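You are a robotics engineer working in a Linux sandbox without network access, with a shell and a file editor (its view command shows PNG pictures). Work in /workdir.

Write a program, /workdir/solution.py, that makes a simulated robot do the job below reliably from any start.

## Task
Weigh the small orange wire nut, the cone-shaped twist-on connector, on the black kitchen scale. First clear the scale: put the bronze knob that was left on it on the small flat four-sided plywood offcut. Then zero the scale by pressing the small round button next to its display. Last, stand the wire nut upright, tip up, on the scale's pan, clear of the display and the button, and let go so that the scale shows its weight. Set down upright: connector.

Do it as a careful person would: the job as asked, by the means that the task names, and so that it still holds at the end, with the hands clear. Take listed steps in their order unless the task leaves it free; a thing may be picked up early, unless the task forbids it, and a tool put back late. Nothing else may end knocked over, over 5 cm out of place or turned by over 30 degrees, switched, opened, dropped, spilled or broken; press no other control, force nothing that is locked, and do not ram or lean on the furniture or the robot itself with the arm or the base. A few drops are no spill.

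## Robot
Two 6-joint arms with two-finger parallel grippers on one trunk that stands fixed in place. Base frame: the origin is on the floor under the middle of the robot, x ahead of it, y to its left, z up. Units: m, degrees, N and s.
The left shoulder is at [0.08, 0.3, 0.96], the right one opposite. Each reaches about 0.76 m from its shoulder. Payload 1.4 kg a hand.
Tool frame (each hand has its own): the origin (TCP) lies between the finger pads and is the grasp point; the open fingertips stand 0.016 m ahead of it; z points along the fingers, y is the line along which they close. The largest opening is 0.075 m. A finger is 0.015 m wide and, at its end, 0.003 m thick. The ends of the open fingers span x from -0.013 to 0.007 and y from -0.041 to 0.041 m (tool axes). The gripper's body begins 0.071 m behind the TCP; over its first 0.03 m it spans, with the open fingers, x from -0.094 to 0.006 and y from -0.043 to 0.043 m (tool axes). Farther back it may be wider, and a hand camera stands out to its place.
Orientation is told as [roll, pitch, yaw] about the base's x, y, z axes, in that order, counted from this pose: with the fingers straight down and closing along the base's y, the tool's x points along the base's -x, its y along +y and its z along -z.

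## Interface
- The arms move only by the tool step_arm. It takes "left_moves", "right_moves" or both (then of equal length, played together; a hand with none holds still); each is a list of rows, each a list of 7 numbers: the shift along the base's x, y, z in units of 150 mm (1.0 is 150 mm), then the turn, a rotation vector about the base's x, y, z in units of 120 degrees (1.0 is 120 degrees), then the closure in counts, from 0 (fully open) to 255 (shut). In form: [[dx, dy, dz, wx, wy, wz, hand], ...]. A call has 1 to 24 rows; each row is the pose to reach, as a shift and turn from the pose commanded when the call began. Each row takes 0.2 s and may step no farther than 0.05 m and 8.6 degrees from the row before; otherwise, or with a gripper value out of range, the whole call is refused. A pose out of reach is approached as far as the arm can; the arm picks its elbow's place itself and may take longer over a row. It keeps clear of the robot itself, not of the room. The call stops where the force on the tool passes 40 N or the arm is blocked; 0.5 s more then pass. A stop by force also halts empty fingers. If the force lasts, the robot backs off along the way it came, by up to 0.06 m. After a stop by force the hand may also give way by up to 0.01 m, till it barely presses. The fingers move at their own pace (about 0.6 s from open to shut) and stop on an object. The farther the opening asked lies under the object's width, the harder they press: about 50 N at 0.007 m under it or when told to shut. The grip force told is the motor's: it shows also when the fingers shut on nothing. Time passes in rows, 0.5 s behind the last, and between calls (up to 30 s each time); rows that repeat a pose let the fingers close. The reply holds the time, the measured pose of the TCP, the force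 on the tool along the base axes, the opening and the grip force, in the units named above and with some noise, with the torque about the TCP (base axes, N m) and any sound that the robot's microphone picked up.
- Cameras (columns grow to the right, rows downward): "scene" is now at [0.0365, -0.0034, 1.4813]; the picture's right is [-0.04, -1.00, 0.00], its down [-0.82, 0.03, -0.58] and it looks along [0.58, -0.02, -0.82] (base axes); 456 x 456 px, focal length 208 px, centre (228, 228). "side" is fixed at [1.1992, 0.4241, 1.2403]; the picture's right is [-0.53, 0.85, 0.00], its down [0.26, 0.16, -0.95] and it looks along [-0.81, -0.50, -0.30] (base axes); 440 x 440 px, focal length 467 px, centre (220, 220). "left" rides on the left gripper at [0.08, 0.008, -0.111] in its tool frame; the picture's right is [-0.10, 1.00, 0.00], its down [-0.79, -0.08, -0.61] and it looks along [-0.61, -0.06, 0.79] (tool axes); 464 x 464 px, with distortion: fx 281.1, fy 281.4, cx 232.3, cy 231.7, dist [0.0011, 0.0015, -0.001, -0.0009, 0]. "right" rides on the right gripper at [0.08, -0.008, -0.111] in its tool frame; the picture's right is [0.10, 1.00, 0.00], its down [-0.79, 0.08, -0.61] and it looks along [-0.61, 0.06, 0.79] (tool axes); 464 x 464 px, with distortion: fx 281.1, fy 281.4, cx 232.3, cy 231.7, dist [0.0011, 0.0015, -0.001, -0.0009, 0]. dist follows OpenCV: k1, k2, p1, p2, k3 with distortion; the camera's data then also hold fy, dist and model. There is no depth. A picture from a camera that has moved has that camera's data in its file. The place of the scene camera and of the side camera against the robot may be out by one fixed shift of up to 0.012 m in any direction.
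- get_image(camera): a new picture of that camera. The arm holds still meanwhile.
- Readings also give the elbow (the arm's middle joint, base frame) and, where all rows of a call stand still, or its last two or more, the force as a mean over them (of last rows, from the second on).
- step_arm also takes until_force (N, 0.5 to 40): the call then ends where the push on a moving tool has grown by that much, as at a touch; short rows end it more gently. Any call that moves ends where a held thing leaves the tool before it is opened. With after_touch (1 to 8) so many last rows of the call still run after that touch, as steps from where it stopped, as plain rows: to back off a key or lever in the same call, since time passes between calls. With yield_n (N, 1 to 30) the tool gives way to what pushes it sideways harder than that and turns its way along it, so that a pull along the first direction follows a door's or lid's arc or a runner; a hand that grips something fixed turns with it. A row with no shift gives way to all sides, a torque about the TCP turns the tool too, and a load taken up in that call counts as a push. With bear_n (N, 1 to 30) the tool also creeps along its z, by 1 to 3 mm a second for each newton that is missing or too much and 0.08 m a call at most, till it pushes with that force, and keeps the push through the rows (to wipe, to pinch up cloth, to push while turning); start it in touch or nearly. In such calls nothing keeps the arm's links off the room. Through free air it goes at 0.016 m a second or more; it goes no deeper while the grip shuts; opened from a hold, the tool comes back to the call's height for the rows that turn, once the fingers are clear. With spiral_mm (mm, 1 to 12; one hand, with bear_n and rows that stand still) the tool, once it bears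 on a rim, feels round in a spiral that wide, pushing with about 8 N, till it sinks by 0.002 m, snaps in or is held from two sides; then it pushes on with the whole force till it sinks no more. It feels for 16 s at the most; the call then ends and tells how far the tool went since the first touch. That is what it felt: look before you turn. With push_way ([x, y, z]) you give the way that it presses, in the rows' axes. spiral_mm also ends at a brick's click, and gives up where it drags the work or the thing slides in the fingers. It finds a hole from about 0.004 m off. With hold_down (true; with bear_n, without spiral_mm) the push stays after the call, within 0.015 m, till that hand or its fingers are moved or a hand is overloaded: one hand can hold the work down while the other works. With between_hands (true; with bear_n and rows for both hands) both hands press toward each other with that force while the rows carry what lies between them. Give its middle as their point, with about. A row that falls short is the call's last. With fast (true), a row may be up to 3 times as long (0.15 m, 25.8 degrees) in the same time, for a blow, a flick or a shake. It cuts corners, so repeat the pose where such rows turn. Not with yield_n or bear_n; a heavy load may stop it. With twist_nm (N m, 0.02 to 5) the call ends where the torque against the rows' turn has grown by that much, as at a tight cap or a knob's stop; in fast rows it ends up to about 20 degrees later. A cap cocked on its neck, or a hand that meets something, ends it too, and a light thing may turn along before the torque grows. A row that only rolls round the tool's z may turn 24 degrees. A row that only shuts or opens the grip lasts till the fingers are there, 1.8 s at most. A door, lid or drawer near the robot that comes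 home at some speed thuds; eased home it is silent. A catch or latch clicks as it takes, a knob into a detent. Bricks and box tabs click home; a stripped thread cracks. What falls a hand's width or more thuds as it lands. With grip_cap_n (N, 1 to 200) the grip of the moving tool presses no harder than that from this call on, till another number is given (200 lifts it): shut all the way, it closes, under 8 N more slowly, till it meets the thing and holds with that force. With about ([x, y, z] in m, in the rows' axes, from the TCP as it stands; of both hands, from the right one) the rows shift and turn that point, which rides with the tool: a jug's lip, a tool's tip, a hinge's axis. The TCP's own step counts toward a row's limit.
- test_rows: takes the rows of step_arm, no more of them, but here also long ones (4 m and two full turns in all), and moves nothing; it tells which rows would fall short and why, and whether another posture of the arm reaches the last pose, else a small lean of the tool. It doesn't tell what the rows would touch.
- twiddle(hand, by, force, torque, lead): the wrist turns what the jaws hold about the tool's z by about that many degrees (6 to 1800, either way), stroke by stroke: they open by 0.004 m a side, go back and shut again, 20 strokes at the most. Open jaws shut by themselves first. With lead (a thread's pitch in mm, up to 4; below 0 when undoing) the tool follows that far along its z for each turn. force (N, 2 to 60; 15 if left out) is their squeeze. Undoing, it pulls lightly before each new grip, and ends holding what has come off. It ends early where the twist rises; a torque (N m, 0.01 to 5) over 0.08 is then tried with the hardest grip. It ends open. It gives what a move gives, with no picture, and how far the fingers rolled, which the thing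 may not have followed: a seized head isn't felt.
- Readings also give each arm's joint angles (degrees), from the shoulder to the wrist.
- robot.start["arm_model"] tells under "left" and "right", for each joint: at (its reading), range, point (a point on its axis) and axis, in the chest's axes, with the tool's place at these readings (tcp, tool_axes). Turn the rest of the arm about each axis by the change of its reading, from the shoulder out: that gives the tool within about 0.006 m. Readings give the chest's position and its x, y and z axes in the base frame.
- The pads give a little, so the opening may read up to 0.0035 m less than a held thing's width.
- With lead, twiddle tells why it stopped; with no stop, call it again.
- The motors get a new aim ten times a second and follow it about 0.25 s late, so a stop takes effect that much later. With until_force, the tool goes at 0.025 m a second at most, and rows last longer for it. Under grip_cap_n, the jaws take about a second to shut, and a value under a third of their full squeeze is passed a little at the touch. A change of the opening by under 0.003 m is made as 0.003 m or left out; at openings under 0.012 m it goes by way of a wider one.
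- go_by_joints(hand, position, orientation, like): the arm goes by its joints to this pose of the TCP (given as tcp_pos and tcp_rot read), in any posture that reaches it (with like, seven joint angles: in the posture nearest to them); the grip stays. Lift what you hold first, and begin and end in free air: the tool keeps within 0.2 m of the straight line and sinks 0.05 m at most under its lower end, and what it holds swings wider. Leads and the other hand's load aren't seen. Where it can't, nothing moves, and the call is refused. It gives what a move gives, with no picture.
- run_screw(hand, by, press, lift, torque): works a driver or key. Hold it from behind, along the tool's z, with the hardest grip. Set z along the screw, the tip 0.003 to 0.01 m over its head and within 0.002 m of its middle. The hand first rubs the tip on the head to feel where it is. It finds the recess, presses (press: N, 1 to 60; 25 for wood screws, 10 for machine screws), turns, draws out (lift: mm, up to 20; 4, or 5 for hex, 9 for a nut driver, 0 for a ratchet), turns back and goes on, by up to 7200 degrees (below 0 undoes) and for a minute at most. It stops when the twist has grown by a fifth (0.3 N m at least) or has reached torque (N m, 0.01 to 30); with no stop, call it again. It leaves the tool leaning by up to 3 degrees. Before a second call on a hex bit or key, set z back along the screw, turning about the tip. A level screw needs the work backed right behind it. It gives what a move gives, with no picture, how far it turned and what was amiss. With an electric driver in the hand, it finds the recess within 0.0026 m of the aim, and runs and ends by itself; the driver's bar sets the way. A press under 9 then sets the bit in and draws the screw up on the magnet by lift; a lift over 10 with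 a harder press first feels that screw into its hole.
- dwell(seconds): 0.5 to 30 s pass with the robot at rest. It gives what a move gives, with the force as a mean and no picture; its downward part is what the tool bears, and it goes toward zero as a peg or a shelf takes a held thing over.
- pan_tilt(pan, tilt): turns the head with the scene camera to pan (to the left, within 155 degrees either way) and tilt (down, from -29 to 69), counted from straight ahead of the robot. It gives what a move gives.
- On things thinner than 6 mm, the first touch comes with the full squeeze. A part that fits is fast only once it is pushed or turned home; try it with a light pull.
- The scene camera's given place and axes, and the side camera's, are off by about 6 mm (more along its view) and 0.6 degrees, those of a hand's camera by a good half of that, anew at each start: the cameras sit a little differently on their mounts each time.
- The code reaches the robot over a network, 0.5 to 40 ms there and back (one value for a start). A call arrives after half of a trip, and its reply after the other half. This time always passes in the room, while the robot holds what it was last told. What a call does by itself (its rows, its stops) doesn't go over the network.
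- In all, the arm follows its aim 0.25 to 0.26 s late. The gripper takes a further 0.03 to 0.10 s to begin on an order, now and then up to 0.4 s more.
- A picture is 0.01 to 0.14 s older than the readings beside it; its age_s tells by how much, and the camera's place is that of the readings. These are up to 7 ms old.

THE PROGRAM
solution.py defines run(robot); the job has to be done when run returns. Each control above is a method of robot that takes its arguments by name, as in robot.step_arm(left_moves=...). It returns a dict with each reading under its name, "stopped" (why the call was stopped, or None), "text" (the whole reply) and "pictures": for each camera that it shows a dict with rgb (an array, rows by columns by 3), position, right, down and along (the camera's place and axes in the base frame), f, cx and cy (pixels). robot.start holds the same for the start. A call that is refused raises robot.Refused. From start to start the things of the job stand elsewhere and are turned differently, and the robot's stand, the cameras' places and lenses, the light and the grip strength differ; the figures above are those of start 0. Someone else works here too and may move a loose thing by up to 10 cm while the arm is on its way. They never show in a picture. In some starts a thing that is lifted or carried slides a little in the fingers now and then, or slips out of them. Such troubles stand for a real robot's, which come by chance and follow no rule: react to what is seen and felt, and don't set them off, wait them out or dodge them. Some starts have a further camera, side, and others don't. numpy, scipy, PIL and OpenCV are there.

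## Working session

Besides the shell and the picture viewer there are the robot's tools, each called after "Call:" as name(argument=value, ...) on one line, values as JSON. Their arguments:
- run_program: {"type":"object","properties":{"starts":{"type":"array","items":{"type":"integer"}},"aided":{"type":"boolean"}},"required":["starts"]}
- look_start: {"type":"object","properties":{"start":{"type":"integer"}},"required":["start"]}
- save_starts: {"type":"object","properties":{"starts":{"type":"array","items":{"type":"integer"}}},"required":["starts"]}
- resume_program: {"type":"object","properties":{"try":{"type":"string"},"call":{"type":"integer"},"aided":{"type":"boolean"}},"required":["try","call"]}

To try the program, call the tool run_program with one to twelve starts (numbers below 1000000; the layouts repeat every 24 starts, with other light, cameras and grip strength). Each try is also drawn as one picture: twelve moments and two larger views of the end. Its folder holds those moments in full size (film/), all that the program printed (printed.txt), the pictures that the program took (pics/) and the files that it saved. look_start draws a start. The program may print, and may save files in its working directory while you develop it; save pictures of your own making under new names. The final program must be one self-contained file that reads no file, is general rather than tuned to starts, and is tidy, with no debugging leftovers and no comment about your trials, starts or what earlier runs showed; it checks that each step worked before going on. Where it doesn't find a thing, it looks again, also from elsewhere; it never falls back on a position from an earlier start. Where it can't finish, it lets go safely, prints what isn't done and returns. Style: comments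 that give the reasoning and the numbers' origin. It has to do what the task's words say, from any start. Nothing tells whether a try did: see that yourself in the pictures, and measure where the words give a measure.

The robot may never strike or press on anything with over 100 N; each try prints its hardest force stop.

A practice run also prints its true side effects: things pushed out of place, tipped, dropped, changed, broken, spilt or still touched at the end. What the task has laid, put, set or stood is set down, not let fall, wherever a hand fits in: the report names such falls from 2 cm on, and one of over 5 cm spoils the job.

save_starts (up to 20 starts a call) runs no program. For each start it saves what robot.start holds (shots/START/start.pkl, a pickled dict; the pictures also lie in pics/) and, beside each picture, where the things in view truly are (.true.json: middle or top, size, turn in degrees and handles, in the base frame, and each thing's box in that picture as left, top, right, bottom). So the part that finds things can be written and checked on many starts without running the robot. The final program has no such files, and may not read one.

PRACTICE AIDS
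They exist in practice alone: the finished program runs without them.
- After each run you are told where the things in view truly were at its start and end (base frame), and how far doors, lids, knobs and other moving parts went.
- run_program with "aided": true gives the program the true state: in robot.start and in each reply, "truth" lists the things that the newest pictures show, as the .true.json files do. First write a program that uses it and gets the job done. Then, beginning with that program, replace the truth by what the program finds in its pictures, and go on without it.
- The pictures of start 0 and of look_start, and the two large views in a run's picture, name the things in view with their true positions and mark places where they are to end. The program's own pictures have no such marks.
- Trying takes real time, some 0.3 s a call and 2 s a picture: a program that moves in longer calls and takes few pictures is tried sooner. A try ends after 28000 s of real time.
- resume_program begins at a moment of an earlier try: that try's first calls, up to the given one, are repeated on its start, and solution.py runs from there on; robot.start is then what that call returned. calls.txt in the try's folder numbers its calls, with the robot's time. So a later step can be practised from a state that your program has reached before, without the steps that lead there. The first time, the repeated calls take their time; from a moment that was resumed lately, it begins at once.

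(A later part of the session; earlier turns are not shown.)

View /workdir/v/z.png

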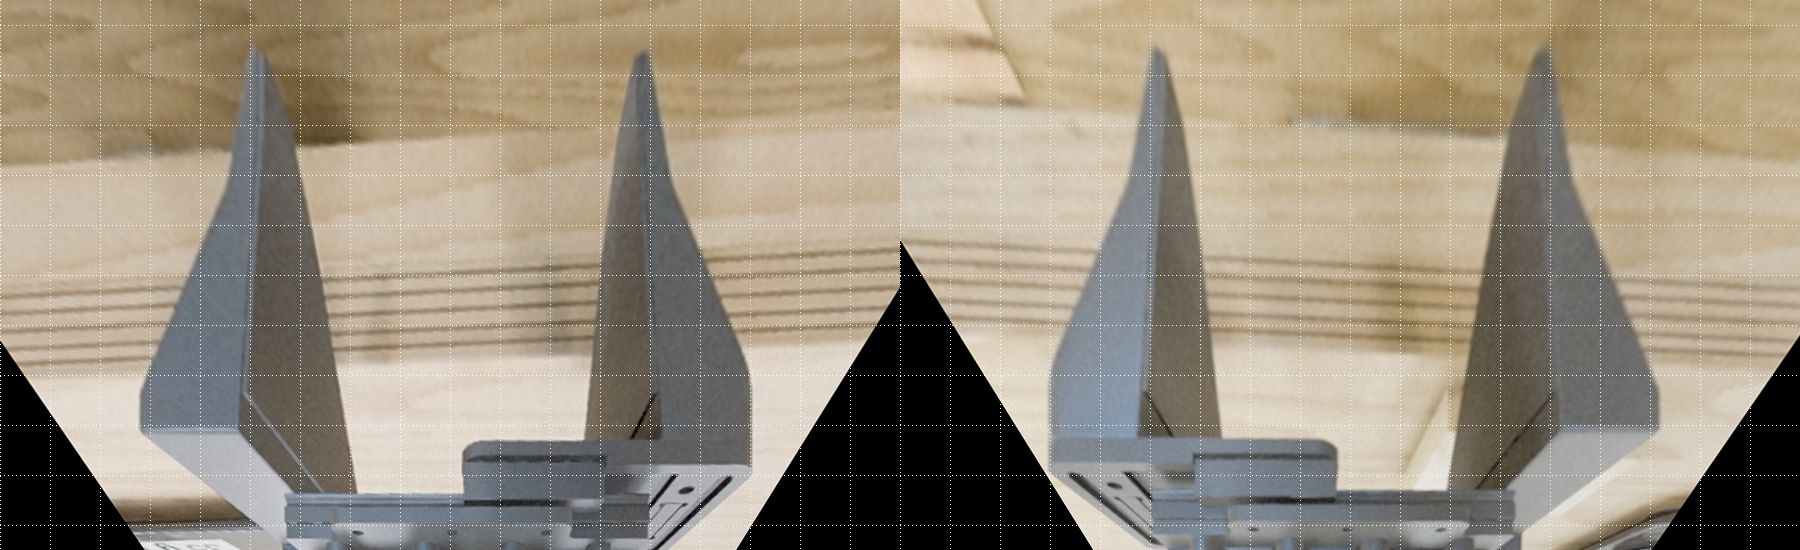

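```bash
cd /workdir && ls && cat kin.py && cat explib.py && cat vis.py
```

```text
cal.pkl
explib.py
kin.py
mont.py
pics
runs
shots
solution.py
start0
summ.py
t1.py
t2.py
t3.py
t4.py
t5.py
t6.py
t7.py
t8.py
v
vis.py
import numpy as np, pickle
from scipy.spatial.transform import Rotation as Rot
R0=np.diag([-1.,1,-1])
def rv(v): return Rot.from_rotvec(v).as_matrix()
class Kin:
    def __init__(s,m,chest=np.array([0,0,.96])):
        idx=[i for i in range(7) if np.linalg.norm(m['axis'][i])>.5]
        s.idx=idx
        s.at=np.array(m['at'])[idx]; s.rng=np.array(m['range'])[idx]
        s.pt=np.array(m['point'])[idx]+chest
        s.ax=np.array(m['axis'])[idx]; s.ax/=np.linalg.norm(s.ax,axis=1)[:,None]
        s.tcp=np.array(m['tcp'])+chest; s.R=Rot.from_matrix(np.array(m['tool_axes']).T).as_matrix()
    def fk(s,q):
        R=np.eye(3);t=np.zeros(3);P=[];A=[]
        for i in range(6):
            P.append(R@s.pt[i]+t);A.append(R@s.ax[i])
            r=rv(s.ax[i]*np.radians(q[i]-s.at[i]))
            t=t+R@(s.pt[i]-r@s.pt[i]);R=R@r
        return R@s.tcp+t,R@s.R,np.array(P),np.array(A)
    def ik(s,p,R,q0=None):
        q=np.array(s.at if q0 is None else q0,float)
        for it in range(100):
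            pp,RR,P,A=s.fk(q)
            e=np.r_[p-pp,.2*Rot.from_matrix(R@RR.T).as_rotvec()]
            if np.linalg.norm(e)<1e-4:break
            J=np.r_[np.cross(A,pp-P).T,.2*A.T]
            dq=np.degrees(J.T@np.linalg.solve(J@J.T+1e-4*np.eye(6),e))
            dq*=min(1,15/np.abs(dq).max())
            q=np.clip(q+dq,s.rng[:,0],s.rng[:,1]); q[2]=max(q[2],14)
        return q,np.linalg.norm(e)
def tool(pitch,yaw,roll=0):
    return Rot.from_euler('z',yaw,degrees=True).as_matrix()@Rot.from_euler('y',-pitch,degrees=True).as_matrix()@R0@Rot.from_euler('z',roll,degrees=True).as_matrix()
if __name__=='__main__':
    s=pickle.load(open('shots/0/start.pkl','rb'))
    k=Kin(s['arm_model']['left'])
    for roll in (0,30,60,90,115):
      for pitch in (0,20,30,40,45,50,55,60,65,70,80,90):
        best=None;q=None
        for x in np.arange(.45,.9,.005):
            R=tool(pitch,0,roll)
            qq,e=k.ik(np.array([x,.3+.044*R[1,0],.9]),R,q)
            if e<5e-4:best=x;q=qq
            elif best: break
        print(roll,pitch,best and round(best-.08,3),None if q is None else q.round(),'cam h %.3f'%(R@[.08,.008,-.111])[2])
import numpy as np, pickle
from scipy.spatial.transform import Rotation as Rot
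R0=np.diag([-1.,1,-1])
def tool(pitch,yaw,roll=0):
    return Rot.from_euler('z',yaw,degrees=True).as_matrix()@Rot.from_euler('y',-pitch,degrees=True).as_matrix()@R0@Rot.from_euler('z',roll,degrees=True).as_matrix()
def rd(r,h): return np.array(r[h+'_tcp_pos']),Rot.from_euler('xyz',r[h+'_tcp_rot'],degrees=True).as_matrix()@R0
class X:
    def __init__(s,robot):
        s.r=robot;s.last=robot.start;s.log=[]
        s.cmd={h:rd(robot.start,h) for h in('left','right')};s.g={'left':0,'right':0}
    def show(s,h,tag=''):
        r=s.last;p,R=rd(r,h);cp,cR=s.cmd[h]
        print(tag,h,'t',r['t'],'pos',p,'err mm',((p-cp)*1000).round(1),'deg',np.degrees(Rot.from_matrix(R@cR.T).as_rotvec()).round(1),'F',r[h+'_contact_force'],'T',r[h+'_torque'],'gap',r[h+'_finger_gap'],r[h+'_finger_force'],'q',r[h+'_joint angles'],'stop',r['stopped'])
    def go(s,h,p,R=None,g=None,step=.03,hold=1,tag='',**kw):
        cp,cR=s.cmd[h]
        if R is None:R=cR
        if g is not None:s.g[h]=g
        p=np.array(p,float);d=p-cp;w=np.degrees(Rot.from_matrix(R@cR.T).as_rotvec())
        n=int(max(1,np.ceil(np.linalg.norm(d)/step),np.ceil(np.linalg.norm(w)/7)))
        rows=[[*(d*min(1,i/n)/.15),*(w*min(1,i/n)/120),s.g[h]] for i in range(1,n+1+hold)]
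        s.last=s.r.step_arm(**{h+'_moves':rows},**kw);s.cmd[h]=(p,R)
        s.show(h,tag)
        if s.last['stopped']: print(s.last['text'].split('\n')[0:3]); s.cmd[h]=rd(s.last,h)
        return s.last
    def pic(s,c,tag=''):
        r=s.r.get_image(camera=c);s.last=r;s.log.append((tag,c,r));return r
    def save(s): pickle.dump(s.log,open('log.pkl','wb'))
def radial(h,p): return np.degrees(np.arctan2(p[1]-(.3 if h=='left' else -.3),p[0]-.06))
import numpy as np, cv2, pickle, glob
from scipy.spatial.transform import Rotation as Rot
from scipy import ndimage as ndi
R0=np.diag([-1.,1,-1])
def rv(v): return Rot.from_rotvec(v).as_matrix()
def rd(r,h): return np.array(r[h+'_tcp_pos']),Rot.from_euler('xyz',r[h+'_tcp_rot'],degrees=True).as_matrix()@R0
class Cam:
    def __init__(s,p):
        s.rgb=p['rgb'];s.c=np.array(p['position'],float)
        s.R=Rot.from_matrix(np.array([p['right'],p['down'],p['along']]).T).as_matrix()
        s.f=np.array([p['f'],p.get('fy',p['f'])]);s.pp=np.array([p['cx'],p['cy']]);s.k=np.array(p.get('dist',np.zeros(5)))
    def proj(s,P,R=None,c=None):
        R=s.R if R is None else R;c=s.c if c is None else c
        q=(P-c)@R; z=np.maximum(q[...,2],1e-3); x=q[...,0]/z;y=q[...,1]/z
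        r2=np.minimum(x*x+y*y,3);k1,k2,p1,p2,k3=s.k;g=1+k1*r2+k2*r2*r2
        xx=np.clip(x,-2,2);yy=np.clip(y,-2,2)
        return np.stack([x*g+2*p1*xx*yy+p2*(r2+2*xx*xx),y*g+p1*(r2+2*yy*yy)+2*p2*xx*yy],-1)*s.f+s.pp-.5
    def ray(s,uv,R=None):
        R=s.R if R is None else R
        K=np.array([[s.f[0],0,s.pp[0]-.5],[0,s.f[1],s.pp[1]-.5],[0,0,1]])
        n=cv2.undistortPoints(np.array(uv,float).reshape(-1,1,2),K,s.k.astype(float)).reshape(-1,2)
        return np.c_[n,np.ones(len(n))]@R.T
def samp(img,uv):
    return ndi.map_coordinates(img,[uv[...,1],uv[...,0]],order=1,mode='nearest')
def rrect(hx,hy,r,ds):
    P=[];N=[]
    for k,(sx,sy) in enumerate(((1,1),(-1,1),(-1,-1),(1,-1))):
        c=np.array([sx*(hx-r),sy*(hy-r)])
        if r>0:
            for a in (np.arange(6)+.5)/6*np.pi/2+k*np.pi/2:
                n=np.array([np.cos(a),np.sin(a)]);P.append(c+r*n);N.append(n)
        a=(k+1)*np.pi/2;n=np.array([np.cos(a),np.sin(a)]);t=np.array([-n[1],n[0]])
        L=2*((hx-r) if k%2==0 else (hy-r))
        for u in (np.arange(ds[k%2])+.5)/ds[k%2]:
            P.append(c+r*n+t*L*(u if r>0 else .06+.88*u));N.append(n)
    return np.array(P),np.array(N)
PAR=dict(r=.016,t=.006,dx=-.086,dy=0,dhx=.014,dhy=.03,br=.009,hx=.11,hy=.085,bias=0.)
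def scale_model(S,c,par=PAR):
    P,N=rrect(par['hx'],par['hy'],par['r'],(24,18))
    P=np.c_[P,np.zeros(len(P))]+S;N=np.c_[N,np.zeros(len(N))]
    near=((c-P)*N).sum(1)>0
    P[near,2]-=par['t']
    D,M=rrect(par['dhx'],par['dhy'],0,(6,12))
    D=np.c_[D+[par['dx'],par['dy']],np.zeros(len(D))]+S;M=np.c_[M,np.zeros(len(M))]
    kind=np.r_[near*1,np.full(len(D),2)]
    return np.r_[P,D],np.r_[N,-M],kind
def img_normals(cam,P,N,R,c):
    T=np.cross(N,[0,0,1.])
    u=cam.proj(P,R,c);t=cam.proj(P+1e-4*T,R,c)-u;o=cam.proj(P+1e-4*N,R,c)-u
    n=np.c_[t[:,1],-t[:,0]];n/=np.linalg.norm(n,axis=1)[:,None]+1e-12
    n*=np.sign((n*o).sum(1))[:,None]
    return u,n
def edges(g,u,n,L):
    s=np.arange(-L-1,L+1.01,.5);t=np.c_[-n[:,1],n[:,0]]
    pr=sum(samp(g,u[:,None]+s[None,:,None]*n[:,None]+k*t[:,None]) for k in(-1,0,1))/3
    d=(pr[:,2:]-pr[:,:-2]);s=s[1:-1]
    i=np.argmax(d[:,1:-1],1)+1;a=np.arange(len(u))
    y0,y1,y2=d[a,i-1],d[a,i],d[a,i+1]
    ok=(y1>=y0)&(y1>=y2)
    off=s[i]+.5*np.clip(.5*(y0-y2)/np.minimum(y0-2*y1+y2,-1e-6),-1,1)
    return off,np.where(ok,y1,0)
def grip_mask(ims):
    a=np.array([cv2.GaussianBlur(i.astype(np.float32).max(2),(0,0),1) for i in ims])
    m=(np.median(a,0)<95)
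    m[:170]=0
    return m
def free_mask(h):
    m=np.ones((464,464),np.uint8)
    polys={'right':[[(150,172),(165,180),(158,330),(305,330),(292,190),(312,188),(450,335),(464,464),(0,464),(0,310)]],
           'left':[[(150,197),(170,197),(172,345),(315,345),(300,185),(320,183),(464,330),(464,464),(0,464),(15,345)]]}
    cv2.fillPoly(m,[np.array(p) for p in polys[h]],0)
    m=cv2.erode(m,np.ones((13,13),np.uint8));m[:4]=0;m[:,:4]=0;m[:,-4:]=0
    return m
def inside(m,u):
    i=np.clip(np.round(u),0,len(m)-1).astype(int);return m[i[...,1],i[...,0]]>0
def fit_scale(cam,S,mask,R=None,c=None,par=PAR,coarse=True,sig=(.1,.03)):
    g=cv2.GaussianBlur(cam.rgb[...,0].astype(np.float32),(0,0),.7)
    R=cam.R if R is None else R;c=cam.c if c is None else c
    Rp,cp=R,c
    if coarse:
        gb=cv2.GaussianBlur(g,(0,0),2.5);P,N,k=scale_model(S,c,par);best=(-1e9,)
        for roll in np.radians(np.arange(-6,6.1,2)):
            Rr=R@rv([0,0,roll]);u,n=img_normals(cam,P,N,Rr,c)
            A=np.radians(np.arange(-9,9.1,.6));W=np.array([[a,b,0] for a in A for b in A])
            Rs=Rr@Rot.from_rotvec(W).as_matrix()
            U=np.array([cam.proj(P,r,c) for r in Rs])
            sc=(np.clip(samp(gb,U+4*n)-samp(gb,U-4*n),-40,50)*inside(mask,U)).sum(1)
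            if sc.max()>best[0]:best=(sc.max(),Rs[sc.argmax()])
        R=best[1]
    for L in (12,10,8,6,4,3,2,2):
        P,N,k=scale_model(S,c,par);u,n=img_normals(cam,P,N,R,c)
        off,st=edges(g,u,n,L);ok=inside(mask,u)&(st>6)
        tgt=u+off[:,None]*n
        for it in range(3):
            u=cam.proj(P,R,c);e=((tgt-u)*n).sum(1)-par['bias']
            J=np.array([((cam.proj(P,rv(d[:3])@R,c+d[3:])-u)*n).sum(1)/1e-5 for d in np.eye(6)*1e-5]).T
            w=ok/(1+(e/(L/4))**2)/1.0**2
            pr=np.r_[Rot.from_matrix(Rp@R.T).as_rotvec(),cp-c];Wp=np.repeat(1/np.array(sig)**2,3)
            H=J.T@(J*w[:,None])+np.diag(Wp)
            d=np.linalg.solve(H,J.T@(w*e)+Wp*pr);R=rv(d[:3])@R;c=c+d[3:]
    vis=inside(mask,u)
    return dict(R=R,c=c,ok=ok,tgt=tgt,n=n,e=e,k=k,u=u,good=(ok&(abs(e)<1)).sum(),vis=vis.sum(),cov=np.linalg.inv(H))
def draw(cam,f,z=2):
    im=cv2.resize(cam.rgb,None,fx=z,fy=z,interpolation=cv2.INTER_CUBIC).copy()
    for u,o,e in zip(f['u'],f['ok'],f['e']):
        if np.abs(u).max()<1e3: cv2.circle(im,tuple(np.round((u+.5)*z-.5).astype(int)),1,(0,255,0) if o and abs(e)<1 else (255,0,0),-1)
    return im[::-1,::-1]
def tile(ims,out,cols):
    h,w=ims[0].shape[:2];rows=-(-len(ims)//cols);W=np.zeros((rows*h,cols*w,3),np.uint8)
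    for i,m in enumerate(ims):W[i//cols*h:i//cols*h+h,i%cols*w:i%cols*w+w]=m
    cv2.imwrite(out,W[...,::-1])
def truth(r,n):
    for t in r['truth']:
        if t['name']==n:return t
import json
def truth0(st):
    th={}
    for f in glob.glob(f'shots/{st%24}/pics/*.true.json'):
        for t in json.load(open(f))['things']: th[t['name']]=t
    return th

def _mount():
    s=pickle.load(open('shots/0/start.pkl','rb'));M={}
    for h in('left','right'):
        p,R=rd(s,h);cam=Cam(s['pictures'][h]);M[h]=(R.T@cam.R,R.T@(cam.c-p))
    return M
MOUNT=_mount()
def tcp(cam,h):
    R=cam.R@MOUNT[h][0].T;return cam.c-R@MOUNT[h][1],R
```

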